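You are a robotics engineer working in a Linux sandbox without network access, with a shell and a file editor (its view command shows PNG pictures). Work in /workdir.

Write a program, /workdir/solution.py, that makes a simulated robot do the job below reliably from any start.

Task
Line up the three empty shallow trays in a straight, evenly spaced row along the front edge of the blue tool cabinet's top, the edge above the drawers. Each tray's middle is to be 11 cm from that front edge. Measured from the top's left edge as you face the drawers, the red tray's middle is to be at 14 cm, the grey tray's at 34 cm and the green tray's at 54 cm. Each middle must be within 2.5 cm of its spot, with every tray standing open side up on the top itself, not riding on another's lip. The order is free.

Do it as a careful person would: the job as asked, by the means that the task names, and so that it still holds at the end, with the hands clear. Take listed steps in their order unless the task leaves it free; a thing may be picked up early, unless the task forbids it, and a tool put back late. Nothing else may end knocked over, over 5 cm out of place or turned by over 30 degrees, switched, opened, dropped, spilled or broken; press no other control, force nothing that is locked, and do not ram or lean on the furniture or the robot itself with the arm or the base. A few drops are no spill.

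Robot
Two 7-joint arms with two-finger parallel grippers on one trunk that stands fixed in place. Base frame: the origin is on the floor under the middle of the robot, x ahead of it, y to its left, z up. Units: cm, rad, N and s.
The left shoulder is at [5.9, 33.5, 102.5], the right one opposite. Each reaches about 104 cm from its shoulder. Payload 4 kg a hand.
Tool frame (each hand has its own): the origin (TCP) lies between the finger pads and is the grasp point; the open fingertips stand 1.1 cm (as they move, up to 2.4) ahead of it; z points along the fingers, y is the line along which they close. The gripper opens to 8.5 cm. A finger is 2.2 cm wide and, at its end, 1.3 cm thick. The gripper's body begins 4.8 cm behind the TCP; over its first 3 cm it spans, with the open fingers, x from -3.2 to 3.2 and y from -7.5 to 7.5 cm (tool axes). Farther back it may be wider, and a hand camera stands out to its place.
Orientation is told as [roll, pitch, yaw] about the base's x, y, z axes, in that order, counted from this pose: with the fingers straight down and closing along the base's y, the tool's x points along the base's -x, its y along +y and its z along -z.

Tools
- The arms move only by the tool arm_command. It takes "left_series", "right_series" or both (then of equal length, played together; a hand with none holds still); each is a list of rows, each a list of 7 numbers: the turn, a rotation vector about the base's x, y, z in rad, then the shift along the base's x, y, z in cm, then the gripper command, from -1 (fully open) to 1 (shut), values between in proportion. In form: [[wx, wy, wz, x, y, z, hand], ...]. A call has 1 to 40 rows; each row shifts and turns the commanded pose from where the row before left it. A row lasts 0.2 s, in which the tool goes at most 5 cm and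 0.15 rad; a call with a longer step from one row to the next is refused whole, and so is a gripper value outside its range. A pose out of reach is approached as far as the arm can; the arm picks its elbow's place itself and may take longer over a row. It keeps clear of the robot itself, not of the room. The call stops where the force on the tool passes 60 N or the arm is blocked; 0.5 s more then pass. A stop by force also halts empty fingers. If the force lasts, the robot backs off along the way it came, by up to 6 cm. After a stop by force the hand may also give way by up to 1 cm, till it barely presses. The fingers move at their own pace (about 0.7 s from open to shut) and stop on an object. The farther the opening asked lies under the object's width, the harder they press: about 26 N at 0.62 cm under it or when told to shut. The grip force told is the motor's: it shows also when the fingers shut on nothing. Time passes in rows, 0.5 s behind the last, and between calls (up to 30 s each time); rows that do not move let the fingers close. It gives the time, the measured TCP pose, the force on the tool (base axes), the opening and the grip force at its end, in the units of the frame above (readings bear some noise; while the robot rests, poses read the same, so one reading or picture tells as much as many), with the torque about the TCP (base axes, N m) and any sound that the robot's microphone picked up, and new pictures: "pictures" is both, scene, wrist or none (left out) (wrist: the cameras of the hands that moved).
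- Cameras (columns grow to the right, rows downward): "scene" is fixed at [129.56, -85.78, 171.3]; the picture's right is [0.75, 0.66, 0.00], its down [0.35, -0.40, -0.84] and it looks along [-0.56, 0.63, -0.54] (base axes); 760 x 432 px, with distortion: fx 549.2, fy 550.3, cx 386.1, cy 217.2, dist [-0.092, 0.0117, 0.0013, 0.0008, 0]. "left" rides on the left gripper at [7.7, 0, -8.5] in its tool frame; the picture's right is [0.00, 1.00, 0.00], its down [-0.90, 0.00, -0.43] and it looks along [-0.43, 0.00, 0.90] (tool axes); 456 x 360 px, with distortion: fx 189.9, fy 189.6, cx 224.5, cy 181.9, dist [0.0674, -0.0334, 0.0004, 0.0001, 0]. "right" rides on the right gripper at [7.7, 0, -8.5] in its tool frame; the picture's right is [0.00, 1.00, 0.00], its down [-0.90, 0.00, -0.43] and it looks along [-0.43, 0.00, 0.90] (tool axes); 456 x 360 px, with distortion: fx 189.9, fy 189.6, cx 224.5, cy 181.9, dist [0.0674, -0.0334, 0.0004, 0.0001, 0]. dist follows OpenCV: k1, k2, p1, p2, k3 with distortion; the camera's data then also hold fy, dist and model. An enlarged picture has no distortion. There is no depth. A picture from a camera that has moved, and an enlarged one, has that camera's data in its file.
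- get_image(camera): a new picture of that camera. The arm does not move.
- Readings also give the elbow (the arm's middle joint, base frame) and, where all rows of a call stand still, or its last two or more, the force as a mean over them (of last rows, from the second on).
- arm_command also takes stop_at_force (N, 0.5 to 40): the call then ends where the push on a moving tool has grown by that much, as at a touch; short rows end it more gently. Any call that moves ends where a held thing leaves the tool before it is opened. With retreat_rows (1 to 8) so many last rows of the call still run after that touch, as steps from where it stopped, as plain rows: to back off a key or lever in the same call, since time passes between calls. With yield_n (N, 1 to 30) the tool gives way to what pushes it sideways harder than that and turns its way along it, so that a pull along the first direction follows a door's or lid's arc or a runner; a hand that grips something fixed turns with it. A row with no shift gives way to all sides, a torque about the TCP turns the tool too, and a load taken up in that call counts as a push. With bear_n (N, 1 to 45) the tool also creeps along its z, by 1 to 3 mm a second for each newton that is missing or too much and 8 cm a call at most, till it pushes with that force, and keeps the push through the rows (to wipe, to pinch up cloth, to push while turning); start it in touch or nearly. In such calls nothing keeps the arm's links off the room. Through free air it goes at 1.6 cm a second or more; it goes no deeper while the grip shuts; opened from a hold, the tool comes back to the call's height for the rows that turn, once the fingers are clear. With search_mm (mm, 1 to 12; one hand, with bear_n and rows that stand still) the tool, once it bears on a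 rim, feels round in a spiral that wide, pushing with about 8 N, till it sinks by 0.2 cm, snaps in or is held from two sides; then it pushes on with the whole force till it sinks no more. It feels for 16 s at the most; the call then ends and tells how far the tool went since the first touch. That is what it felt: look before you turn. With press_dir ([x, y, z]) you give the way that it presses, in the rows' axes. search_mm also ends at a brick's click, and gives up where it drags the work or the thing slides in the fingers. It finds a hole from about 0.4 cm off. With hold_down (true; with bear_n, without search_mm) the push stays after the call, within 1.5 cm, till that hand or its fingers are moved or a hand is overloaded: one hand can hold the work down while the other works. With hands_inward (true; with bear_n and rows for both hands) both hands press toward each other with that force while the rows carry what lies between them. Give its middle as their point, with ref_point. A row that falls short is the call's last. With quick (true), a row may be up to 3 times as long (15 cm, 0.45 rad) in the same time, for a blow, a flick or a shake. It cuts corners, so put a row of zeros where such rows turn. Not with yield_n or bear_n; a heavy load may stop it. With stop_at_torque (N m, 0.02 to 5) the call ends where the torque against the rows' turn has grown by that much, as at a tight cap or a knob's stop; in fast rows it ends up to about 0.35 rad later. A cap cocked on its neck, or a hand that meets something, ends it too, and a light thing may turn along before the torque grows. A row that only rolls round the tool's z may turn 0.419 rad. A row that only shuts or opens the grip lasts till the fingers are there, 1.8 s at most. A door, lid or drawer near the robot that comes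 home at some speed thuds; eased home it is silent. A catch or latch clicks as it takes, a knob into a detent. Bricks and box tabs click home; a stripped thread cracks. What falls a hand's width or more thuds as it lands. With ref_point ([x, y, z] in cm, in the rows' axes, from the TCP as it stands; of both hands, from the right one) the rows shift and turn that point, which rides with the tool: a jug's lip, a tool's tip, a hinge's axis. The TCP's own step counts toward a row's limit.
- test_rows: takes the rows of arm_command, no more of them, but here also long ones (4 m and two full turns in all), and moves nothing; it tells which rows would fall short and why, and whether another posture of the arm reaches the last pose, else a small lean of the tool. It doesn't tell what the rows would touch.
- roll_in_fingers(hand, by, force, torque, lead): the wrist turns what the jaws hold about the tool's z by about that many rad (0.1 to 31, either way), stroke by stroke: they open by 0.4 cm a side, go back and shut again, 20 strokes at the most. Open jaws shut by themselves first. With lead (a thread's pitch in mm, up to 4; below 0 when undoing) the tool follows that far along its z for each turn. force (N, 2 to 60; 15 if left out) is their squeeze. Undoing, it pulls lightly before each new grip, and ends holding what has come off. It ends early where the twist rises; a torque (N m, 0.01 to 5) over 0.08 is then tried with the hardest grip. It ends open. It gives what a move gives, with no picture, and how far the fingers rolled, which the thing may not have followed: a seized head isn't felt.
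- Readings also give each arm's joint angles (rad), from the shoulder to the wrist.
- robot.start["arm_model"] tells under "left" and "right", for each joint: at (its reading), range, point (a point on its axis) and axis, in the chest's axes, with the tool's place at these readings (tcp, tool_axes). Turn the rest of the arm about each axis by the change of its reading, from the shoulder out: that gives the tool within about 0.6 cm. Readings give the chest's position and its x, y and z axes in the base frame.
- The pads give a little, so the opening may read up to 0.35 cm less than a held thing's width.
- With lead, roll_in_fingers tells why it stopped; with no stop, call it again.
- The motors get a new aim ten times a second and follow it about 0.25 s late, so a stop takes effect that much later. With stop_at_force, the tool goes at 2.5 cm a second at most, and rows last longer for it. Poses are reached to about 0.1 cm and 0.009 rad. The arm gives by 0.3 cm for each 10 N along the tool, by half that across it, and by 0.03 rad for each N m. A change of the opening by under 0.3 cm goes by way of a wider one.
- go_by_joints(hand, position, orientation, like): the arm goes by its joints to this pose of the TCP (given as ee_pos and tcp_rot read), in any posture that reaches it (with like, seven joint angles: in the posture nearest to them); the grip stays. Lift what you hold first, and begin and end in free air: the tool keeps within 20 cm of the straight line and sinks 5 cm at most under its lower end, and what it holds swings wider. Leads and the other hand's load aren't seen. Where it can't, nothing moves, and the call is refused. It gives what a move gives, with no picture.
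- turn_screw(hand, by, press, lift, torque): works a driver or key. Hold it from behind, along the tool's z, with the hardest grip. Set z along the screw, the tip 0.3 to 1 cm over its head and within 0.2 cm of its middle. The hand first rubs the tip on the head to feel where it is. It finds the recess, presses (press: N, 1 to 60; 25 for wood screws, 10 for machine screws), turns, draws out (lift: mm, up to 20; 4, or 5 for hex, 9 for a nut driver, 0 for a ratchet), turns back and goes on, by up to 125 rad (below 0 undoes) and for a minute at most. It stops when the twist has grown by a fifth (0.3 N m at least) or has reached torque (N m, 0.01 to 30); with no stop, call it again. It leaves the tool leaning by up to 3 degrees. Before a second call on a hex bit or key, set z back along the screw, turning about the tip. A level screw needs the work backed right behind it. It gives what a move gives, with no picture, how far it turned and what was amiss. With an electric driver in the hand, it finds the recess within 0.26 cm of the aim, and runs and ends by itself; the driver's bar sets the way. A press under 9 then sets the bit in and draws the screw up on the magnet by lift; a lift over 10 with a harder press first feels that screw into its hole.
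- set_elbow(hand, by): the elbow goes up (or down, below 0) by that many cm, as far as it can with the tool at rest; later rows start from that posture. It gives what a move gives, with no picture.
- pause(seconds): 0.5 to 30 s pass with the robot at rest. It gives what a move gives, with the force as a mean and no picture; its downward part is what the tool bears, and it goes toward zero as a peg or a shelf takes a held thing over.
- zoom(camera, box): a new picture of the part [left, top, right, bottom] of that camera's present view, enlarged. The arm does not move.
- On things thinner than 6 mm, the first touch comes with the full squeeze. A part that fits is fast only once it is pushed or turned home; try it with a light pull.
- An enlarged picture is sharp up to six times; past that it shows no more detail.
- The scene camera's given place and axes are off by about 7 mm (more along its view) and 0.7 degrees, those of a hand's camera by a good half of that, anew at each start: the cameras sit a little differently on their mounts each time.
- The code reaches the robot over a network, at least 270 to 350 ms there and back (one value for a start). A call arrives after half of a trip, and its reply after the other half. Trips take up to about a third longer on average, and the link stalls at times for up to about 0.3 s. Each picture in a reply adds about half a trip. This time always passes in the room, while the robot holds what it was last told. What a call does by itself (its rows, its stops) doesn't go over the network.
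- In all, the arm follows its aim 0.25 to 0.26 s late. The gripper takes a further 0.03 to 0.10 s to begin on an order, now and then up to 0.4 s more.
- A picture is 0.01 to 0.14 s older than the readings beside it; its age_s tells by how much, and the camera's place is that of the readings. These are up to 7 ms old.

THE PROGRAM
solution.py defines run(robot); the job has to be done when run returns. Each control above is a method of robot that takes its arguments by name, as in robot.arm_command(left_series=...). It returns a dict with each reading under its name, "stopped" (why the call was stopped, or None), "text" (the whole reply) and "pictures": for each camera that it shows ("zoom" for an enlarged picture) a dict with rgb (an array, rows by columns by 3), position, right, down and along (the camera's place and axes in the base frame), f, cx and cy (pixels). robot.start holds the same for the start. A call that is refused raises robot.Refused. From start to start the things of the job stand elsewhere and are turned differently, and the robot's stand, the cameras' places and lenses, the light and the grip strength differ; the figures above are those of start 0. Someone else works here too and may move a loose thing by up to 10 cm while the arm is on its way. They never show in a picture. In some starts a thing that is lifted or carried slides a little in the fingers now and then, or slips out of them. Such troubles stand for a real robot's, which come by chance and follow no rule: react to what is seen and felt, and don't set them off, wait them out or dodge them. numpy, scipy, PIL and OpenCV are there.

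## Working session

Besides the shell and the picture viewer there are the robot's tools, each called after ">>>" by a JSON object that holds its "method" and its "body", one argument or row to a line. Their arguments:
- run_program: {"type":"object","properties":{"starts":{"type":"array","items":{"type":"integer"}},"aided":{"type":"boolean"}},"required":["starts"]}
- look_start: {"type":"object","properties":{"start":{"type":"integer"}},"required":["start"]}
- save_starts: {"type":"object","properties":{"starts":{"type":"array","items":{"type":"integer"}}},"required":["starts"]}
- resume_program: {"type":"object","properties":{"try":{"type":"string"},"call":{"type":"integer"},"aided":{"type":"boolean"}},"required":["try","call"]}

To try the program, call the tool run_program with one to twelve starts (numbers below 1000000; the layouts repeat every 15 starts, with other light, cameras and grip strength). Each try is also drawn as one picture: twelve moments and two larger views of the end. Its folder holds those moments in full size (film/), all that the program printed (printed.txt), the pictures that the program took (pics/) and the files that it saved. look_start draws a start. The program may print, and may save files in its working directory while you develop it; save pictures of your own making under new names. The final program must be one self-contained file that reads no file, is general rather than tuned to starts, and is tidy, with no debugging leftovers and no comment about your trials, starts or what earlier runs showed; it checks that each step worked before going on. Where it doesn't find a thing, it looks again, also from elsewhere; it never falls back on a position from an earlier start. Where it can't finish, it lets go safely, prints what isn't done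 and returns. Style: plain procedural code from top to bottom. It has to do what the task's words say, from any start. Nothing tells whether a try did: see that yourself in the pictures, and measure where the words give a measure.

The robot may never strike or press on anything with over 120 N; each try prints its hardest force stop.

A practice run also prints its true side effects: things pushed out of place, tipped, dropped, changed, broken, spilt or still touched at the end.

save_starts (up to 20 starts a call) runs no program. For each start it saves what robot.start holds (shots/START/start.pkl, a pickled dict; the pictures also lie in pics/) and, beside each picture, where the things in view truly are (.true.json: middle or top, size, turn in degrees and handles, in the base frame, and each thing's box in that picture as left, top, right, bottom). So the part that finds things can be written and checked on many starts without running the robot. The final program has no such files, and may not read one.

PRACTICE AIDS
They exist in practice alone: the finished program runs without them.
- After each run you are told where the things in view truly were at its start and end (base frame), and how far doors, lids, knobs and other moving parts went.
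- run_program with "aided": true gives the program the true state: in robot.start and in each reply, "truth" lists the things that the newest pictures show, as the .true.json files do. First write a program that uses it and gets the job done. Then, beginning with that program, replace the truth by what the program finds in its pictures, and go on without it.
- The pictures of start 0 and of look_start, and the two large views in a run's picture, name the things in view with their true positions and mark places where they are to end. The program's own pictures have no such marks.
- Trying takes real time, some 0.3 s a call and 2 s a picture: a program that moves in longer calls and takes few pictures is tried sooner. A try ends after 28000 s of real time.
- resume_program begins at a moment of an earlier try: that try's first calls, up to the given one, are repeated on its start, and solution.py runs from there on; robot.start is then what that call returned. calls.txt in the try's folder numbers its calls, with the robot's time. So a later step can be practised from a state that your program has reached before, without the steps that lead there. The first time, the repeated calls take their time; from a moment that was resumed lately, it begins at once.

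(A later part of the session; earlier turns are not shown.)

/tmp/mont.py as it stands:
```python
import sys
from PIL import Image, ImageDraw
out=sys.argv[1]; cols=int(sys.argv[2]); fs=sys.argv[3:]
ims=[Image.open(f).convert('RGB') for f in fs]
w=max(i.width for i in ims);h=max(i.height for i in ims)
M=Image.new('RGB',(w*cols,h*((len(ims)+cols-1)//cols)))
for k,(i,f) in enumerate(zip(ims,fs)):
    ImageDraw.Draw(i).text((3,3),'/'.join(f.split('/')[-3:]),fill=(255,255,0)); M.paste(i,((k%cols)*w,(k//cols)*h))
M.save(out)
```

>>> {"method": "run_program", "body": {
  "starts": [0,1,2,3,4,6,7,8,10,12,13,14],
  "aided": true
}}

```text
start 0: the program ran to its end; ended at 29 s after 7 calls; force stops 0; side effects: none; picture: runs/005_start0/film.png
truly, at the start (base frame, cm): reject tray middle [62.4, -3.4, 97.6], turned -45.0 degrees; tool cabinet top top [67.5, 3.8, 96.0], turned -45.0 degrees; blanks tray middle [75.0, 3.8, 97.6], turned -45.0 degrees; finished parts tray middle [52.3, 23.3, 97.6], turned -45.0 degrees; top tool cabinet drawer middle [59.7, -3.9, 84.1], slid to 0.0 (shut 0.0, open 37.5)
truly, at the end (base frame, cm): reject tray middle [62.4, -3.4, 97.6], turned -45.0 degrees; tool cabinet top top [67.5, 3.8, 96.0], turned -45.0 degrees; blanks tray middle [75.0, 3.8, 97.6], turned -45.0 degrees; finished parts tray middle [52.3, 23.3, 97.6], turned -45.0 degrees
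truly, parts that move: top tool cabinet drawer slides from 0 (shut) to 375 (open) mm: 0 at the start, 0 to 0 on the way, 0 at the end; second tool cabinet drawer slides from 0 (shut) to 375 (open) mm: 0 at the start, 0 to 0 on the way, 0 at the end
lookout None {'left_joint angles': [-1.021, -0.318, -0.073, 1.674, -0.873, 1.826, 1.518], 'left_elbow': [-1.44, 21.9, 142.78], 'right_joint angles': [-0.778, -0.145, -0.49, 1.534, -0.744, 1.354, 1.086], 'right_elbow': [1.2, -29.07, 144.16]}
hover reject tray None {'left_joint angles': [-1.88, -0.63, -1.874, 1.478, -1.077, 1.079, 0.942], 'left_elbow': [12.14, 8.65, 136.24], 'right_joint angles': [-0.778, -0.145, -0.49, 1.536, -0.744, 1.354, 1.087], 'right_elbow': [1.13, -28.93, 144.13]}
hover blanks tray None {'left_joint angles': [-2.327, -0.77, -2.0, 1.159, -1.192, 1.269, 1.028], 'left_elbow': [25.21, 10.4, 132.44], 'right_joint angles': [-0.778, -0.145, -0.49, 1.536, -0.744, 1.353, 1.087], 'right_elbow': [1.13, -28.93, 144.13]}
back None {'left_joint angles': [-1.239, -0.325, -0.197, 1.67, -0.913, 1.895, 1.574], 'left_elbow': [1.09, 20.35, 142.05], 'right_joint angles': [-0.778, -0.143, -0.49, 1.536, -0.744, 1.354, 1.087], 'right_elbow': [1.05, -28.81, 144.03]}
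hover finished parts tray None {'left_joint angles': [-1.241, -0.325, -0.199, 1.669, -0.913, 1.897, 1.574], 'left_elbow': [1.09, 20.35, 142.05], 'right_joint angles': [0.705, 0.653, -0.689, 1.204, 0.824, 0.894, -0.738], 'right_elbow': [25.36, -17.32, 136.17]}
hover blanks tray None {'left_joint angles': [-1.241, -0.325, -0.199, 1.669, -0.915, 1.897, 1.573], 'left_elbow': [1.09, 20.35, 142.05], 'right_joint angles': [0.089, 0.768, -0.918, 1.105, 0.656, 0.873, -0.119], 'right_elbow': [34.82, -30.92, 133.16]}
back None {'left_joint angles': [-1.239, -0.325, -0.199, 1.669, -0.913, 1.897, 1.573], 'left_elbow': [1.09, 20.35, 142.05], 'right_joint angles': [-1.522, 0.489, -2.122, 1.525, 0.234, 1.115, 0.271], 'right_elbow': [5.48, -52.2, 139.86]}

start 1: the program ran to its end; ended at 28 s after 7 calls; force stops 0; side effects: none; picture: runs/005_start1/film.png
truly, at the start (base frame, cm): reject tray middle [65.4, -4.9, 97.6], turned -45.0 degrees; tool cabinet top top [71.0, 0.3, 96.0], turned -45.0 degrees; blanks tray middle [78.5, -0.3, 97.6], turned -45.0 degrees; finished parts tray middle [59.0, 23.7, 97.6], turned -45.0 degrees
truly, at the end (base frame, cm): reject tray middle [65.4, -4.9, 97.6], turned -45.0 degrees; tool cabinet top top [71.0, 0.3, 96.0], turned -45.0 degrees; blanks tray middle [78.5, -0.3, 97.6], turned -45.0 degrees; finished parts tray middle [59.0, 23.7, 97.6], turned -45.0 degrees
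truly, parts that move: top tool cabinet drawer slides from 0 (shut) to 375 (open) mm: 0 at the start, 0 to 0 on the way, 0 at the end; second tool cabinet drawer slides from 0 (shut) to 375 (open) mm: 0 at the start, 0 to 0 on the way, 0 at the end
lookout None {'left_joint angles': [-0.072, -0.339, 0.3, 1.681, -0.646, 1.431, 1.133], 'left_elbow': [-7.97, 32.82, 142.17], 'right_joint angles': [0.199, -0.056, 0.426, 1.473, -0.637, 1.311, 1.054], 'right_elbow': [3.54, -34.1, 144.47]}
hover reject tray None {'left_joint angles': [0.433, 0.454, -0.23, 1.375, 0.005, 0.728, 0.168], 'left_elbow': [22.82, 25.78, 140.56], 'right_joint angles': [0.199, -0.058, 0.426, 1.475, -0.635, 1.309, 1.056], 'right_elbow': [3.54, -34.1, 144.47]}
hover blanks tray None {'left_joint angles': [0.265, 0.7, -0.267, 0.97, -0.042, 0.925, 0.384], 'left_elbow': [32.16, 26.46, 134.76], 'right_joint angles': [0.199, -0.059, 0.426, 1.475, -0.635, 1.309, 1.058], 'right_elbow': [3.54, -34.1, 144.47]}
back None {'left_joint angles': [-0.417, -0.319, 0.099, 1.676, -0.752, 1.518, 1.234], 'left_elbow': [-6.27, 28.25, 142.18], 'right_joint angles': [0.199, -0.058, 0.426, 1.475, -0.637, 1.311, 1.058], 'right_elbow': [3.54, -34.1, 144.47]}
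hover finished parts tray None {'left_joint angles': [-0.415, -0.318, 0.101, 1.67, -0.75, 1.522, 1.23], 'left_elbow': [-6.3, 27.96, 142.45], 'right_joint angles': [1.007, 0.661, 0.105, 1.037, 0.042, 0.81, -0.182], 'right_elbow': [20.17, -11.74, 135.58]}
hover blanks tray None {'left_joint angles': [-0.415, -0.318, 0.101, 1.672, -0.75, 1.52, 1.23], 'left_elbow': [-6.3, 27.96, 142.45], 'right_joint angles': [0.33, 0.653, -0.147, 1.07, -0.182, 0.815, 0.449], 'right_elbow': [30.07, -25.39, 136.0]}
back None {'left_joint angles': [-0.415, -0.316, 0.101, 1.67, -0.75, 1.522, 1.23], 'left_elbow': [-6.3, 27.96, 142.45], 'right_joint angles': [-0.342, -0.033, -0.087, 1.454, -0.67, 1.328, 1.073], 'right_elbow': [4.27, -33.08, 144.51]}

start 2: the program ran to its end; ended at 28 s after 7 calls; force stops 0; side effects: none; picture: runs/005_start2/film.png
truly, at the start (base frame, cm): reject tray middle [60.7, -4.5, 97.6], turned -45.0 degrees; tool cabinet top top [67.5, 3.8, 96.0], turned -45.0 degrees; blanks tray middle [76.0, 7.0, 97.6], turned -45.0 degrees; finished parts tray middle [59.5, 19.0, 97.6], turned -45.0 degrees; top tool cabinet drawer middle [59.7, -3.9, 84.1], slid to 0.0 (shut 0.0, open 37.5)
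truly, at the end (base frame, cm): reject tray middle [60.7, -4.5, 97.6], turned -45.0 degrees; tool cabinet top top [67.5, 3.8, 96.0], turned -45.0 degrees; blanks tray middle [76.0, 7.0, 97.6], turned -45.0 degrees; finished parts tray middle [59.5, 19.0, 97.6], turned -45.0 degrees
truly, parts that move: top tool cabinet drawer slides from 0 (shut) to 375 (open) mm: 0 at the start, 0 to 0 on the way, 0 at the end; second tool cabinet drawer slides from 0 (shut) to 375 (open) mm: 0 at the start, 0 to 0 on the way, 0 at the end
lookout None {'left_joint angles': [-0.007, -0.394, 0.45, 1.679, -0.602, 1.517, 1.173], 'left_elbow': [-9.79, 33.53, 141.42], 'right_joint angles': [0.087, -0.148, 0.202, 1.56, -0.586, 1.251, 0.96], 'right_elbow': [-0.04, -34.21, 143.81]}
hover reject tray None {'left_joint angles': [0.419, 0.368, -0.3, 1.529, 0.066, 0.665, 0.079], 'left_elbow': [19.66, 27.16, 142.1], 'right_joint angles': [0.087, -0.148, 0.202, 1.562, -0.586, 1.251, 0.962], 'right_elbow': [-0.04, -34.21, 143.81]}
hover blanks tray None {'left_joint angles': [0.075, 0.592, -0.375, 1.173, -0.058, 0.866, 0.48], 'left_elbow': [29.59, 31.75, 137.6], 'right_joint angles': [0.087, -0.148, 0.202, 1.562, -0.586, 1.25, 0.962], 'right_elbow': [-0.04, -34.21, 143.81]}
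back None {'left_joint angles': [-0.677, -0.328, 0.112, 1.684, -0.798, 1.714, 1.419], 'left_elbow': [-4.81, 24.81, 142.29], 'right_joint angles': [0.087, -0.148, 0.202, 1.562, -0.586, 1.251, 0.962], 'right_elbow': [-0.04, -34.21, 143.81]}
hover finished parts tray None {'left_joint angles': [-0.675, -0.328, 0.112, 1.682, -0.796, 1.714, 1.417], 'left_elbow': [-5.06, 24.9, 142.29], 'right_joint angles': [0.829, 0.572, -0.136, 1.201, 0.236, 0.738, -0.257], 'right_elbow': [21.75, -16.71, 137.77]}
hover blanks tray None {'left_joint angles': [-0.675, -0.328, 0.112, 1.684, -0.796, 1.714, 1.417], 'left_elbow': [-5.06, 24.9, 142.29], 'right_joint angles': [0.407, 0.703, -0.295, 0.99, 0.08, 0.834, 0.176], 'right_elbow': [31.14, -22.98, 134.84]}
back None {'left_joint angles': [-0.675, -0.326, 0.11, 1.684, -0.796, 1.714, 1.415], 'left_elbow': [-5.06, 24.9, 142.29], 'right_joint angles': [-0.417, -0.131, -0.213, 1.538, -0.679, 1.304, 1.025], 'right_elbow': [0.84, -31.14, 144.07]}

start 3: the program ran to its end; ended at 27 s after 7 calls; force stops 0; side effects: none; picture: runs/005_start3/film.png
truly, at the start (base frame, cm): reject tray middle [64.3, -3.5, 97.6], turned -45.0 degrees; tool cabinet top top [71.0, 0.3, 96.0], turned -45.0 degrees; blanks tray middle [78.6, 8.1, 97.6], turned -45.0 degrees; finished parts tray middle [64.1, 17.6, 97.6], turned -45.0 degrees
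truly, at the end (base frame, cm): reject tray middle [64.3, -3.5, 97.6], turned -45.0 degrees; tool cabinet top top [71.0, 0.3, 96.0], turned -45.0 degrees; blanks tray middle [78.6, 8.1, 97.6], turned -45.0 degrees; finished parts tray middle [64.1, 17.6, 97.6], turned -45.0 degrees
truly, parts that move: top tool cabinet drawer slides from 0 (shut) to 375 (open) mm: 0 at the start, 0 to 0 on the way, 0 at the end; second tool cabinet drawer slides from 0 (shut) to 375 (open) mm: 0 at the start, 0 to 0 on the way, 0 at the end
lookout None {'left_joint angles': [-0.117, -0.333, 0.276, 1.681, -0.661, 1.44, 1.148], 'left_elbow': [-7.43, 32.13, 142.29], 'right_joint angles': [0.084, -0.049, 0.318, 1.468, -0.648, 1.319, 1.056], 'right_elbow': [4.29, -33.87, 144.64]}
hover reject tray None {'left_joint angles': [0.391, 0.424, -0.269, 1.429, 0.007, 0.712, 0.178], 'left_elbow': [22.06, 26.93, 140.87], 'right_joint angles': [0.084, -0.051, 0.318, 1.468, -0.646, 1.319, 1.058], 'right_elbow': [4.29, -33.87, 144.64]}
hover blanks tray None {'left_joint angles': [0.072, 0.637, -0.339, 1.093, -0.096, 0.899, 0.539], 'left_elbow': [30.66, 31.77, 136.11], 'right_joint angles': [0.084, -0.051, 0.318, 1.468, -0.646, 1.319, 1.058], 'right_elbow': [4.02, -33.67, 144.63]}
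back None {'left_joint angles': [-0.621, -0.307, -0.009, 1.663, -0.801, 1.592, 1.288], 'left_elbow': [-4.69, 25.87, 142.72], 'right_joint angles': [0.084, -0.049, 0.318, 1.468, -0.646, 1.319, 1.058], 'right_elbow': [4.3, -33.52, 144.52]}
hover finished parts tray None {'left_joint angles': [-0.621, -0.307, -0.01, 1.662, -0.799, 1.592, 1.286], 'left_elbow': [-4.7, 26.39, 142.48], 'right_joint angles': [0.862, 0.618, 0.077, 1.117, -0.033, 0.759, -0.014], 'right_elbow': [22.43, -14.66, 136.74]}
hover blanks tray None {'left_joint angles': [-0.621, -0.307, -0.01, 1.662, -0.799, 1.592, 1.286], 'left_elbow': [-4.7, 26.39, 142.48], 'right_joint angles': [0.513, 0.768, -0.049, 0.836, -0.145, 0.911, 0.3], 'right_elbow': [31.68, -19.11, 132.5]}
back None {'left_joint angles': [-0.62, -0.305, -0.01, 1.662, -0.799, 1.592, 1.286], 'left_elbow': [-4.7, 26.39, 142.48], 'right_joint angles': [-0.251, -0.044, 0.012, 1.478, -0.681, 1.319, 1.089], 'right_elbow': [4.13, -32.98, 144.29]}

start 4: the program ran to its end; ended at 27 s after 7 calls; force stops 0; side effects: none; picture: runs/005_start4/film.png
truly, at the start (base frame, cm): reject tray middle [64.3, -3.5, 97.6], turned -45.0 degrees; tool cabinet top top [71.0, 0.3, 96.0], turned -45.0 degrees; blanks tray middle [76.3, 5.1, 97.6], turned -45.0 degrees; finished parts tray middle [60.2, 15.5, 97.6], turned -45.0 degrees; top tool cabinet drawer middle [63.3, -7.4, 84.1], slid to 0.0 (shut 0.0, open 37.5)
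truly, at the end (base frame, cm): reject tray middle [64.3, -3.5, 97.6], turned -45.0 degrees; tool cabinet top top [71.0, 0.3, 96.0], turned -45.0 degrees; blanks tray middle [76.3, 5.1, 97.6], turned -45.0 degrees; finished parts tray middle [60.2, 15.5, 97.6], turned -45.0 degrees
truly, parts that move: top tool cabinet drawer slides from 0 (shut) to 375 (open) mm: 0 at the start, 0 to 0 on the way, 0 at the end; second tool cabinet drawer slides from 0 (shut) to 375 (open) mm: 0 at the start, 0 to 0 on the way, 0 at the end
lookout None {'left_joint angles': [-0.227, -0.319, 0.216, 1.677, -0.7, 1.473, 1.185], 'left_elbow': [-7.08, 30.51, 142.38], 'right_joint angles': [-0.756, -0.03, -0.471, 1.45, -0.691, 1.34, 1.094], 'right_elbow': [4.49, -32.76, 144.17]}
hover reject tray None {'left_joint angles': [0.339, 0.429, -0.351, 1.426, 0.073, 0.717, 0.134], 'left_elbow': [22.24, 27.8, 140.79], 'right_joint angles': [-0.756, -0.031, -0.471, 1.452, -0.691, 1.34, 1.096], 'right_elbow': [4.39, -32.34, 144.48]}
hover blanks tray None {'left_joint angles': [0.096, 0.611, -0.403, 1.161, -0.003, 0.85, 0.421], 'left_elbow': [29.75, 31.26, 137.28], 'right_joint angles': [-0.756, -0.031, -0.471, 1.452, -0.691, 1.339, 1.098], 'right_elbow': [4.47, -32.22, 144.16]}
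back None {'left_joint angles': [-0.672, -0.309, -0.049, 1.672, -0.824, 1.593, 1.311], 'left_elbow': [-4.32, 25.39, 142.28], 'right_joint angles': [-0.754, -0.03, -0.471, 1.452, -0.691, 1.34, 1.096], 'right_elbow': [4.33, -32.39, 144.23]}
hover finished parts tray None {'left_joint angles': [-0.67, -0.307, -0.045, 1.67, -0.82, 1.595, 1.311], 'left_elbow': [-4.32, 25.6, 142.78], 'right_joint angles': [0.567, 0.564, -0.506, 1.285, 0.515, 0.75, -0.403], 'right_elbow': [25.13, -21.97, 138.37]}
hover blanks tray None {'left_joint angles': [-0.67, -0.305, -0.045, 1.67, -0.82, 1.595, 1.311], 'left_elbow': [-4.32, 25.6, 142.78], 'right_joint angles': [0.216, 0.74, -0.658, 1.03, 0.412, 0.838, 0.021], 'right_elbow': [33.5, -27.72, 133.98]}
back None {'left_joint angles': [-0.67, -0.305, -0.047, 1.67, -0.82, 1.593, 1.309], 'left_elbow': [-4.32, 25.6, 142.78], 'right_joint angles': [-1.735, -0.021, -1.419, 1.426, -0.705, 1.368, 1.117], 'right_elbow': [4.95, -31.35, 144.42]}

start 6: the program ran to its end; ended at 27 s after 7 calls; force stops 0; side effects: none; picture: runs/005_start6/film.png
truly, at the start (base frame, cm): reject tray middle [63.4, -4.3, 97.6], turned -45.0 degrees; tool cabinet top top [71.0, 0.3, 96.0], turned -45.0 degrees; blanks tray middle [78.7, 7.7, 97.6], turned -45.0 degrees; finished parts tray middle [62.0, 19.4, 97.6], turned -45.0 degrees; top tool cabinet drawer middle [63.3, -7.4, 84.1], slid to 0.0 (shut 0.0, open 37.5)
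truly, at the end (base frame, cm): reject tray middle [63.4, -4.3, 97.6], turned -45.0 degrees; tool cabinet top top [71.0, 0.3, 96.0], turned -45.0 degrees; blanks tray middle [78.7, 7.7, 97.6], turned -45.0 degrees; finished parts tray middle [62.0, 19.4, 97.6], turned -45.0 degrees
truly, parts that move: top tool cabinet drawer slides from 0 (shut) to 375 (open) mm: 0 at the start, 0 to 0 on the way, 0 at the end; second tool cabinet drawer slides from 0 (shut) to 375 (open) mm: 0 at the start, 0 to 0 on the way, 0 at the end
lookout None {'left_joint angles': [-0.702, -0.305, -0.056, 1.674, -0.827, 1.607, 1.328], 'left_elbow': [-4.17, 24.99, 142.74], 'right_joint angles': [0.052, -0.045, 0.297, 1.463, -0.651, 1.325, 1.065], 'right_elbow': [4.31, -33.6, 144.29]}
hover reject tray None {'left_joint angles': [0.18, 0.464, -0.642, 1.452, 0.335, 0.717, -0.086], 'left_elbow': [24.31, 30.22, 140.32], 'right_joint angles': [0.054, -0.045, 0.295, 1.464, -0.649, 1.323, 1.065], 'right_elbow': [4.31, -33.6, 144.29]}
hover blanks tray None {'left_joint angles': [-0.072, 0.714, -0.705, 1.065, 0.258, 0.923, 0.314], 'left_elbow': [33.01, 35.54, 134.43], 'right_joint angles': [0.054, -0.045, 0.295, 1.464, -0.651, 1.323, 1.065], 'right_elbow': [4.31, -33.6, 144.29]}
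back None {'left_joint angles': [-1.312, -0.342, -0.389, 1.658, -0.979, 1.813, 1.491], 'left_elbow': [1.9, 19.36, 142.03], 'right_joint angles': [0.054, -0.045, 0.295, 1.464, -0.651, 1.323, 1.065], 'right_elbow': [4.31, -33.6, 144.29]}
hover finished parts tray None {'left_joint angles': [-1.311, -0.339, -0.391, 1.653, -0.976, 1.813, 1.487], 'left_elbow': [1.67, 19.36, 141.99], 'right_joint angles': [0.892, 0.611, 0.035, 1.122, 0.052, 0.761, -0.112], 'right_elbow': [21.46, -14.59, 136.9]}
hover blanks tray None {'left_joint angles': [-1.311, -0.339, -0.389, 1.653, -0.976, 1.813, 1.487], 'left_elbow': [1.67, 19.36, 141.99], 'right_joint angles': [0.476, 0.771, -0.122, 0.843, -0.091, 0.901, 0.281], 'right_elbow': [32.2, -20.04, 132.71]}
back None {'left_joint angles': [-1.309, -0.337, -0.389, 1.653, -0.976, 1.815, 1.487], 'left_elbow': [1.67, 19.36, 141.99], 'right_joint angles': [-0.337, -0.038, -0.068, 1.452, -0.668, 1.333, 1.079], 'right_elbow': [4.27, -32.88, 144.34]}

start 7: the program ran to its end; ended at 27 s after 7 calls; force stops 0; side effects: none; picture: runs/005_start7/film.png
truly, at the start (base frame, cm): reject tray middle [59.4, -2.0, 97.6], turned -45.0 degrees; tool cabinet top top [67.5, 3.8, 96.0], turned -45.0 degrees; blanks tray middle [73.0, 8.6, 97.6], turned -45.0 degrees; finished parts tray middle [53.7, 23.4, 97.6], turned -45.0 degrees; top tool cabinet drawer middle [59.7, -3.9, 84.1], slid to 0.0 (shut 0.0, open 37.5)
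truly, at the end (base frame, cm): reject tray middle [59.4, -2.0, 97.6], turned -45.0 degrees; tool cabinet top top [67.5, 3.8, 96.0], turned -45.0 degrees; blanks tray middle [73.0, 8.6, 97.6], turned -45.0 degrees; finished parts tray middle [53.7, 23.4, 97.6], turned -45.0 degrees
truly, parts that move: top tool cabinet drawer slides from 0 (shut) to 375 (open) mm: 0 at the start, 0 to 0 on the way, 0 at the end; second tool cabinet drawer slides from 0 (shut) to 375 (open) mm: 0 at the start, 0 to 0 on the way, 0 at the end
lookout None {'left_joint angles': [-0.803, -0.312, 0.045, 1.681, -0.826, 1.751, 1.461], 'left_elbow': [-3.38, 24.43, 142.7], 'right_joint angles': [0.129, -0.143, 0.234, 1.548, -0.572, 1.255, 0.942], 'right_elbow': [0.11, -34.23, 144.02]}
hover reject tray None {'left_joint angles': [0.035, 0.407, -0.822, 1.585, 0.412, 0.695, -0.178], 'left_elbow': [22.58, 33.26, 141.33], 'right_joint angles': [0.129, -0.145, 0.232, 1.548, -0.571, 1.253, 0.941], 'right_elbow': [0.11, -34.23, 144.02]}
hover blanks tray None {'left_joint angles': [-0.216, 0.621, -0.876, 1.304, 0.349, 0.831, 0.208], 'left_elbow': [29.36, 38.77, 136.87], 'right_joint angles': [0.129, -0.145, 0.232, 1.55, -0.571, 1.253, 0.942], 'right_elbow': [0.11, -34.23, 144.02]}
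back None {'left_joint angles': [-2.135, 0.7, -2.489, 1.663, 0.068, 1.292, 0.475], 'left_elbow': [-9.85, 54.58, 134.89], 'right_joint angles': [0.129, -0.145, 0.232, 1.548, -0.571, 1.253, 0.942], 'right_elbow': [0.11, -34.23, 144.02]}
hover finished parts tray None {'left_joint angles': [-2.133, 0.698, -2.487, 1.662, 0.068, 1.293, 0.475], 'left_elbow': [-9.66, 54.75, 134.89], 'right_joint angles': [0.932, 0.581, -0.195, 1.201, 0.401, 0.766, -0.485], 'right_elbow': [20.33, -14.81, 137.73]}
hover blanks tray None {'left_joint angles': [-2.133, 0.7, -2.487, 1.662, 0.068, 1.293, 0.475], 'left_elbow': [-9.83, 54.84, 134.95], 'right_joint angles': [0.401, 0.674, -0.391, 1.065, 0.201, 0.796, 0.066], 'right_elbow': [30.33, -23.19, 135.28]}
back None {'left_joint angles': [-2.133, 0.7, -2.487, 1.662, 0.068, 1.293, 0.475], 'left_elbow': [-9.83, 54.84, 134.95], 'right_joint angles': [-0.518, -0.138, -0.3, 1.543, -0.688, 1.304, 1.031], 'right_elbow': [0.68, -30.46, 144.0]}

start 8: the program ran to its end; ended at 28 s after 7 calls; force stops 0; side effects: none; picture: runs/005_start8/film.png
truly, at the start (base frame, cm): reject tray middle [63.4, -6.4, 97.6], turned -45.0 degrees; tool cabinet top top [71.0, 0.3, 96.0], turned -45.0 degrees; blanks tray middle [75.6, 3.2, 97.6], turned -45.0 degrees; finished parts tray middle [60.3, 17.2, 97.6], turned -45.0 degrees
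truly, at the end (base frame, cm): reject tray middle [63.4, -6.4, 97.6], turned -45.0 degrees; tool cabinet top top [71.0, 0.3, 96.0], turned -45.0 degrees; blanks tray middle [75.6, 3.2, 97.6], turned -45.0 degrees; finished parts tray middle [60.3, 17.2, 97.6], turned -45.0 degrees
truly, parts that move: top tool cabinet drawer slides from 0 (shut) to 375 (open) mm: 0 at the start, 0 to 0 on the way, 0 at the end; second tool cabinet drawer slides from 0 (shut) to 375 (open) mm: 0 at the start, 0 to 0 on the way, 0 at the end
lookout None {'left_joint angles': [-0.15, -0.328, 0.26, 1.677, -0.672, 1.454, 1.161], 'left_elbow': [-7.24, 31.31, 142.4], 'right_joint angles': [0.093, -0.045, 0.33, 1.464, -0.648, 1.319, 1.065], 'right_elbow': [4.6, -33.46, 144.44]}
hover reject tray None {'left_joint angles': [0.419, 0.443, -0.326, 1.414, 0.113, 0.705, 0.052], 'left_elbow': [22.31, 26.19, 140.36], 'right_joint angles': [0.093, -0.045, 0.33, 1.464, -0.648, 1.319, 1.065], 'right_elbow': [4.6, -33.46, 144.44]}
hover blanks tray None {'left_joint angles': [0.147, 0.606, -0.394, 1.159, 0.019, 0.846, 0.361], 'left_elbow': [29.21, 30.17, 137.36], 'right_joint angles': [0.093, -0.045, 0.33, 1.464, -0.648, 1.319, 1.065], 'right_elbow': [4.6, -33.46, 144.44]}
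back None {'left_joint angles': [-0.656, -0.304, -0.035, 1.672, -0.817, 1.59, 1.311], 'left_elbow': [-4.23, 25.73, 142.55], 'right_joint angles': [0.093, -0.044, 0.332, 1.463, -0.649, 1.319, 1.065], 'right_elbow': [4.6, -33.46, 144.44]}
hover finished parts tray None {'left_joint angles': [-0.654, -0.3, -0.035, 1.669, -0.815, 1.592, 1.309], 'left_elbow': [-3.98, 25.82, 142.58], 'right_joint angles': [0.897, 0.543, 0.045, 1.248, 0.047, 0.705, -0.113], 'right_elbow': [20.34, -16.13, 138.44]}
hover blanks tray None {'left_joint angles': [-0.654, -0.3, -0.035, 1.669, -0.815, 1.592, 1.307], 'left_elbow': [-4.12, 25.93, 142.77], 'right_joint angles': [0.407, 0.628, -0.145, 1.107, -0.134, 0.789, 0.36], 'right_elbow': [28.79, -23.93, 136.66]}
back None {'left_joint angles': [-0.653, -0.3, -0.035, 1.669, -0.815, 1.592, 1.307], 'left_elbow': [-4.29, 25.9, 142.51], 'right_joint angles': [-0.316, -0.04, -0.051, 1.468, -0.67, 1.325, 1.079], 'right_elbow': [4.02, -32.82, 144.49]}

start 10: the program ran to its end; ended at 27 s after 7 calls; force stops 0; side effects: none; picture: runs/005_start10/film.png
truly, at the start (base frame, cm): reject tray middle [70.7, -4.4, 97.6], turned -45.0 degrees; tool cabinet top top [74.5, -3.3, 96.0], turned -45.0 degrees; blanks tray middle [84.9, -0.6, 97.6], turned -45.0 degrees; finished parts tray middle [65.0, 16.6, 97.6], turned -45.0 degrees
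truly, at the end (base frame, cm): reject tray middle [70.7, -4.4, 97.6], turned -45.0 degrees; tool cabinet top top [74.5, -3.3, 96.0], turned -45.0 degrees; blanks tray middle [84.9, -0.6, 97.6], turned -45.0 degrees; finished parts tray middle [65.0, 16.6, 97.6], turned -45.0 degrees
truly, parts that move: top tool cabinet drawer slides from 0 (shut) to 375 (open) mm: 0 at the start, 0 to 0 on the way, 0 at the end; second tool cabinet drawer slides from 0 (shut) to 375 (open) mm: 0 at the start, 0 to 0 on the way, 0 at the end
lookout None {'left_joint angles': [0.037, -0.281, 0.236, 1.648, -0.62, 1.309, 1.009], 'left_elbow': [-5.34, 33.93, 143.0], 'right_joint angles': [0.066, 0.063, 0.445, 1.367, -0.735, 1.4, 1.168], 'right_elbow': [8.77, -33.41, 144.55]}
hover reject tray None {'left_joint angles': [0.476, 0.545, -0.079, 1.22, -0.133, 0.798, 0.316], 'left_elbow': [25.41, 23.5, 138.57], 'right_joint angles': [0.068, 0.059, 0.443, 1.37, -0.731, 1.398, 1.169], 'right_elbow': [9.06, -33.62, 144.59]}
hover blanks tray None {'left_joint angles': [0.328, 0.888, -0.101, 0.578, -0.166, 1.127, 0.45], 'left_elbow': [36.88, 23.13, 128.94], 'right_joint angles': [0.068, 0.059, 0.443, 1.37, -0.731, 1.396, 1.169], 'right_elbow': [9.06, -33.62, 144.59]}
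back None {'left_joint angles': [-0.225, -0.272, 0.086, 1.649, -0.707, 1.37, 1.096], 'left_elbow': [-4.95, 30.74, 143.1], 'right_joint angles': [0.068, 0.059, 0.443, 1.37, -0.733, 1.398, 1.169], 'right_elbow': [9.06, -33.62, 144.59]}
hover finished parts tray None {'left_joint angles': [-0.225, -0.271, 0.086, 1.648, -0.707, 1.37, 1.094], 'left_elbow': [-5.21, 31.06, 142.97], 'right_joint angles': [0.908, 0.609, 0.218, 1.143, -0.195, 0.759, 0.11], 'right_elbow': [21.16, -14.53, 137.02]}
hover blanks tray None {'left_joint angles': [-0.225, -0.271, 0.086, 1.648, -0.707, 1.37, 1.094], 'left_elbow': [-4.94, 30.9, 142.7], 'right_joint angles': [0.391, 0.834, 0.086, 0.709, -0.375, 1.028, 0.532], 'right_elbow': [34.92, -21.51, 130.9]}
back None {'left_joint angles': [-0.223, -0.271, 0.086, 1.648, -0.707, 1.37, 1.094], 'left_elbow': [-5.13, 30.83, 142.94], 'right_joint angles': [-0.251, 0.061, 0.091, 1.36, -0.702, 1.375, 1.14], 'right_elbow': [8.23, -34.11, 144.46]}

start 12: the program ran to its end; ended at 27 s after 7 calls; force stops 0; side effects: none; picture: runs/005_start12/film.png
truly, at the start (base frame, cm): reject tray middle [71.6, -7.2, 97.6], turned -45.0 degrees; tool cabinet top top [74.5, -3.3, 96.0], turned -45.0 degrees; blanks tray middle [84.1, 0.7, 97.6], turned -45.0 degrees; finished parts tray middle [63.7, 14.9, 97.6], turned -45.0 degrees
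truly, at the end (base frame, cm): reject tray middle [71.6, -7.2, 97.6], turned -45.0 degrees; tool cabinet top top [74.5, -3.3, 96.0], turned -45.0 degrees; blanks tray middle [84.1, 0.7, 97.6], turned -45.0 degrees; finished parts tray middle [63.7, 14.9, 97.6], turned -45.0 degrees
truly, parts that move: top tool cabinet drawer slides from 0 (shut) to 375 (open) mm: 0 at the start, 0 to 0 on the way, 0 at the end; second tool cabinet drawer slides from 0 (shut) to 375 (open) mm: 0 at the start, 0 to 0 on the way, 0 at the end
lookout None {'left_joint angles': [-0.555, -0.271, -0.127, 1.644, -0.794, 1.449, 1.176], 'left_elbow': [-3.72, 27.43, 143.17], 'right_joint angles': [0.056, 0.065, 0.433, 1.36, -0.73, 1.407, 1.162], 'right_elbow': [8.89, -33.38, 144.54]}
hover reject tray None {'left_joint angles': [0.309, 0.654, -0.48, 1.098, 0.244, 0.853, 0.073], 'left_elbow': [30.33, 25.85, 136.22], 'right_joint angles': [0.056, 0.063, 0.431, 1.361, -0.726, 1.403, 1.164], 'right_elbow': [8.95, -33.34, 144.41]}
hover blanks tray None {'left_joint angles': [0.19, 0.88, -0.51, 0.658, 0.199, 1.091, 0.33], 'left_elbow': [37.68, 27.58, 129.3], 'right_joint angles': [0.058, 0.063, 0.431, 1.363, -0.726, 1.403, 1.162], 'right_elbow': [8.95, -33.34, 144.41]}
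back None {'left_joint angles': [-0.923, -0.298, -0.349, 1.651, -0.899, 1.532, 1.274], 'left_elbow': [-1.97, 23.27, 142.67], 'right_joint angles': [0.056, 0.063, 0.431, 1.361, -0.728, 1.403, 1.164], 'right_elbow': [8.89, -33.43, 144.57]}
hover finished parts tray None {'left_joint angles': [-0.92, -0.293, -0.351, 1.648, -0.895, 1.534, 1.271], 'left_elbow': [-2.32, 23.39, 142.72], 'right_joint angles': [0.902, 0.552, 0.194, 1.232, -0.162, 0.716, 0.096], 'right_elbow': [20.5, -15.98, 138.23]}
hover blanks tray None {'left_joint angles': [-0.92, -0.295, -0.351, 1.648, -0.895, 1.534, 1.271], 'left_elbow': [-2.32, 23.39, 142.72], 'right_joint angles': [0.41, 0.813, 0.066, 0.754, -0.354, 0.991, 0.518], 'right_elbow': [34.19, -21.35, 131.16]}
back None {'left_joint angles': [-0.92, -0.293, -0.351, 1.648, -0.895, 1.534, 1.271], 'left_elbow': [-2.32, 23.39, 142.72], 'right_joint angles': [-0.274, 0.077, 0.07, 1.347, -0.7, 1.377, 1.141], 'right_elbow': [8.83, -34.44, 144.42]}

start 13: the program ran to its end; ended at 27 s after 7 calls; force stops 0; side effects: none; picture: runs/005_start13/film.png
truly, at the start (base frame, cm): reject tray middle [58.9, -7.9, 97.6], turned -45.0 degrees; tool cabinet top top [67.5, -3.3, 96.0], turned -45.0 degrees; blanks tray middle [74.4, 1.3, 97.6], turned -45.0 degrees; finished parts tray middle [60.3, 10.5, 97.6], turned -45.0 degrees; top tool cabinet drawer middle [59.7, -11.0, 84.1], slid to 0.0 (shut 0.0, open 37.5)
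truly, at the end (base frame, cm): reject tray middle [58.9, -7.9, 97.6], turned -45.0 degrees; tool cabinet top top [67.5, -3.3, 96.0], turned -45.0 degrees; blanks tray middle [74.4, 1.3, 97.6], turned -45.0 degrees; finished parts tray middle [60.3, 10.5, 97.6], turned -45.0 degrees
truly, parts that move: top tool cabinet drawer slides from 0 (shut) to 375 (open) mm: 0 at the start, 0 to 0 on the way, 0 at the end; second tool cabinet drawer slides from 0 (shut) to 375 (open) mm: 0 at the start, 0 to 0 on the way, 0 at the end
lookout None {'left_joint angles': [-0.009, -0.452, 0.215, 1.74, -0.588, 1.379, 0.981], 'left_elbow': [-12.32, 33.2, 140.4], 'right_joint angles': [0.042, -0.108, 0.396, 1.517, -0.66, 1.4, 1.152], 'right_elbow': [1.51, -33.69, 144.07]}
hover reject tray None {'left_joint angles': [0.408, 0.403, -0.436, 1.492, 0.241, 0.689, -0.117], 'left_elbow': [21.37, 26.93, 141.39], 'right_joint angles': [0.044, -0.108, 0.396, 1.515, -0.66, 1.398, 1.154], 'right_elbow': [1.51, -33.69, 144.07]}
hover blanks tray None {'left_joint angles': [0.126, 0.613, -0.508, 1.159, 0.136, 0.855, 0.26], 'left_elbow': [29.79, 30.3, 137.04], 'right_joint angles': [0.044, -0.108, 0.396, 1.517, -0.658, 1.398, 1.154], 'right_elbow': [1.51, -33.69, 144.07]}
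back None {'left_joint angles': [-0.614, -0.426, -0.033, 1.74, -0.819, 1.592, 1.246], 'left_elbow': [-8.74, 23.43, 140.76], 'right_joint angles': [0.044, -0.108, 0.396, 1.515, -0.66, 1.398, 1.154], 'right_elbow': [1.51, -33.69, 144.07]}
hover finished parts tray None {'left_joint angles': [-0.613, -0.426, -0.03, 1.738, -0.815, 1.595, 1.246], 'left_elbow': [-8.74, 23.43, 140.76], 'right_joint angles': [0.759, 0.429, -0.026, 1.442, 0.017, 0.618, -0.009], 'right_elbow': [18.82, -21.19, 140.6]}
hover blanks tray None {'left_joint angles': [-0.613, -0.426, -0.03, 1.738, -0.817, 1.595, 1.246], 'left_elbow': [-8.74, 23.43, 140.76], 'right_joint angles': [0.379, 0.574, -0.157, 1.192, -0.131, 0.764, 0.365], 'right_elbow': [27.29, -25.14, 137.64]}
back None {'left_joint angles': [-0.613, -0.424, -0.03, 1.738, -0.817, 1.595, 1.246], 'left_elbow': [-8.45, 23.36, 140.8], 'right_joint angles': [-0.374, -0.087, 0.035, 1.51, -0.712, 1.422, 1.194], 'right_elbow': [2.42, -31.99, 144.35]}

start 14: the program ran to its end; ended at 26 s after 7 calls; force stops 0; side effects: none; picture: runs/005_start14/film.png
truly, at the start (base frame, cm): reject tray middle [65.3, -7.1, 97.6], turned -45.0 degrees; tool cabinet top top [71.0, 0.3, 96.0], turned -45.0 degrees; blanks tray middle [75.9, 0.4, 97.6], turned -45.0 degrees; finished parts tray middle [61.0, 16.5, 97.6], turned -45.0 degrees
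truly, at the end (base frame, cm): reject tray middle [65.3, -7.1, 97.6], turned -45.0 degrees; tool cabinet top top [71.0, 0.3, 96.0], turned -45.0 degrees; blanks tray middle [75.9, 0.4, 97.6], turned -45.0 degrees; finished parts tray middle [61.0, 16.5, 97.6], turned -45.0 degrees
truly, parts that move: top tool cabinet drawer slides from 0 (shut) to 375 (open) mm: 0 at the start, 0 to 0 on the way, 0 at the end; second tool cabinet drawer slides from 0 (shut) to 375 (open) mm: 0 at the start, 0 to 0 on the way, 0 at the end
lookout None {'left_joint angles': [-0.093, -0.335, 0.284, 1.684, -0.651, 1.429, 1.14], 'left_elbow': [-7.65, 32.48, 142.23], 'right_joint angles': [0.096, -0.052, 0.33, 1.47, -0.641, 1.314, 1.058], 'right_elbow': [3.95, -33.93, 144.41]}
hover reject tray None {'left_joint angles': [0.456, 0.489, -0.26, 1.326, 0.065, 0.744, 0.103], 'left_elbow': [24.02, 24.99, 139.68], 'right_joint angles': [0.096, -0.052, 0.33, 1.468, -0.641, 1.316, 1.056], 'right_elbow': [4.07, -33.92, 144.64]}
hover blanks tray None {'left_joint angles': [0.23, 0.62, -0.319, 1.122, -0.01, 0.85, 0.347], 'left_elbow': [30.01, 27.94, 136.95], 'right_joint angles': [0.096, -0.052, 0.33, 1.47, -0.641, 1.316, 1.056], 'right_elbow': [4.26, -34.03, 144.53]}
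back None {'left_joint angles': [-0.466, -0.305, 0.073, 1.667, -0.764, 1.539, 1.248], 'left_elbow': [-5.4, 27.53, 142.59], 'right_joint angles': [0.096, -0.052, 0.33, 1.468, -0.641, 1.316, 1.056], 'right_elbow': [4.26, -34.03, 144.53]}
hover finished parts tray None {'left_joint angles': [-0.464, -0.304, 0.073, 1.665, -0.763, 1.541, 1.246], 'left_elbow': [-5.23, 27.7, 142.7], 'right_joint angles': [0.881, 0.534, 0.056, 1.262, 0.014, 0.698, -0.068], 'right_elbow': [19.87, -16.96, 138.53]}
hover blanks tray None {'left_joint angles': [-0.464, -0.304, 0.073, 1.665, -0.763, 1.539, 1.246], 'left_elbow': [-5.44, 27.97, 142.67], 'right_joint angles': [0.36, 0.609, -0.145, 1.141, -0.182, 0.784, 0.428], 'right_elbow': [28.38, -25.01, 137.08]}
back None {'left_joint angles': [-0.464, -0.304, 0.072, 1.665, -0.763, 1.539, 1.246], 'left_elbow': [-5.57, 28.01, 142.64], 'right_joint angles': [-0.314, -0.038, -0.056, 1.456, -0.667, 1.321, 1.073], 'right_elbow': [4.23, -32.58, 144.38]}
```

>>> {"method": "save_starts", "body": {
  "starts": [15,16,17,18,19,20,21,22,23,24,25,26,27,28,29,30,31,32,33,34]
}}

```text
shots/15: start.pkl, pics/000_scene.true.json, pics/000_right.true.json, pics/000_left.true.json
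shots/16: start.pkl, pics/000_scene.true.json, pics/000_right.true.json, pics/000_left.true.json
shots/17: start.pkl, pics/000_scene.true.json, pics/000_right.true.json, pics/000_left.true.json
shots/18: start.pkl, pics/000_scene.true.json, pics/000_right.true.json, pics/000_left.true.json
shots/19: start.pkl, pics/000_scene.true.json, pics/000_right.true.json, pics/000_left.true.json
shots/20: start.pkl, pics/000_scene.true.json, pics/000_right.true.json, pics/000_left.true.json
shots/21: start.pkl, pics/000_scene.true.json, pics/000_right.true.json, pics/000_left.true.json
shots/22: start.pkl, pics/000_scene.true.json, pics/000_right.true.json, pics/000_left.true.json
shots/23: start.pkl, pics/000_scene.true.json, pics/000_right.true.json, pics/000_left.true.json
shots/24: start.pkl, pics/000_scene.true.json, pics/000_right.true.json, pics/000_left.true.json
shots/25: start.pkl, pics/000_scene.true.json, pics/000_right.true.json, pics/000_left.true.json
shots/26: start.pkl, pics/000_scene.true.json, pics/000_right.true.json, pics/000_left.true.json
shots/27: start.pkl, pics/000_scene.true.json, pics/000_right.true.json, pics/000_left.true.json
shots/28: start.pkl, pics/000_scene.true.json, pics/000_right.true.json, pics/000_left.true.json
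shots/29: start.pkl, pics/000_scene.true.json, pics/000_right.true.json, pics/000_left.true.json
shots/30: start.pkl, pics/000_scene.true.json, pics/000_right.true.json, pics/000_left.true.json
shots/31: start.pkl, pics/000_scene.true.json, pics/000_right.true.json, pics/000_left.true.json
shots/32: start.pkl, pics/000_scene.true.json, pics/000_right.true.json, pics/000_left.true.json
shots/33: start.pkl, pics/000_scene.true.json, pics/000_right.true.json, pics/000_left.true.json
shots/34: start.pkl, pics/000_scene.true.json, pics/000_right.true.json, pics/000_left.true.json
```

```bash
cd /workdir; ls runs/005_start0/pics | grep png | tr '\n' ' '; A=""; for s in 0 1 7 13; do P=runs/005_start$s/pics; A="$A $P/001_left.png $P/001_right.png $P/003_left.png $P/005_right.png"; done; python3 /tmp/mont.py /tmp/a.png 4 $A
```

```text
000_left.png 000_right.png 000_scene.png 001_left.png 001_right.png 001_scene.png 002_left.png 003_left.png 006_right.png 008_right.png Traceback (most recent call last):
  File "/tmp/mont.py", line 4, in <module>
    ims=[Image.open(f).convert('RGB') for f in fs]
         ~~~~~~~~~~^^^
    fp = builtins.open(filename, "rb")
FileNotFoundError: [Errno 2] No such file or directory: 'runs/005_start0/pics/005_right.png'
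```

View /tmp/a.png

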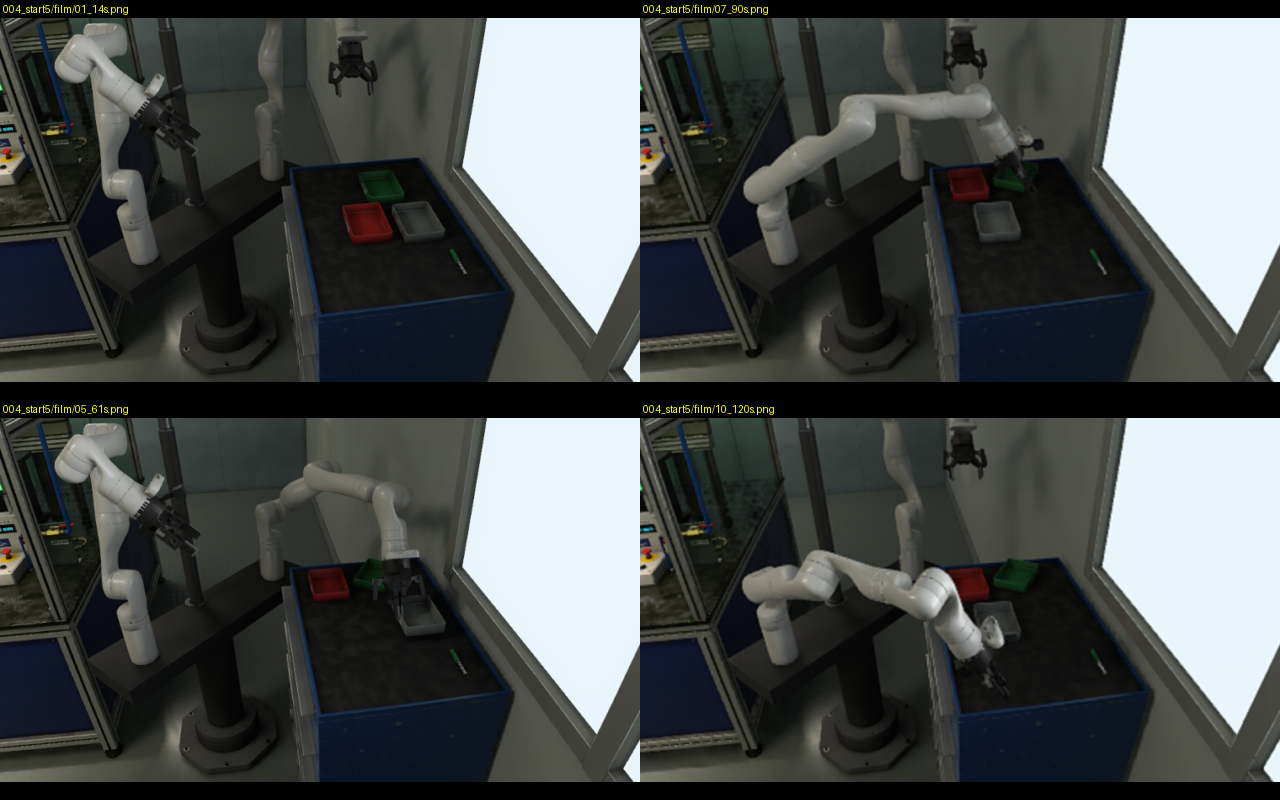

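```bash
cd /workdir; A=""; for s in 0 1 7 13; do P=runs/005_start$s/pics; A="$A $P/001_left.png $P/001_right.png $P/003_left.png $P/006_right.png"; done; python3 /tmp/mont.py /tmp/b.png 4 $A
```

```text
Traceback (most recent call last):
  File "/tmp/mont.py", line 4, in <module>
    ims=[Image.open(f).convert('RGB') for f in fs]
         ~~~~~~~~~~^^^
FileNotFoundError: [Errno 2] No such file or directory: 'runs/005_start13/pics/003_left.png'
```

View /tmp/b.png

```text
The path /tmp/b.png does not exist. Please provide a valid path.
```

```bash
cd /workdir; A=""; for s in 0 1 7 13; do P=runs/005_start$s/pics; L=($(ls $P/*_left.png)); R=($(ls $P/*_right.png)); A="$A ${L[1]} ${R[1]} ${L[3]} ${R[2]}"; done; python3 /tmp/mont.py /tmp/b.png 4 $A
```

```text
(no output)
```

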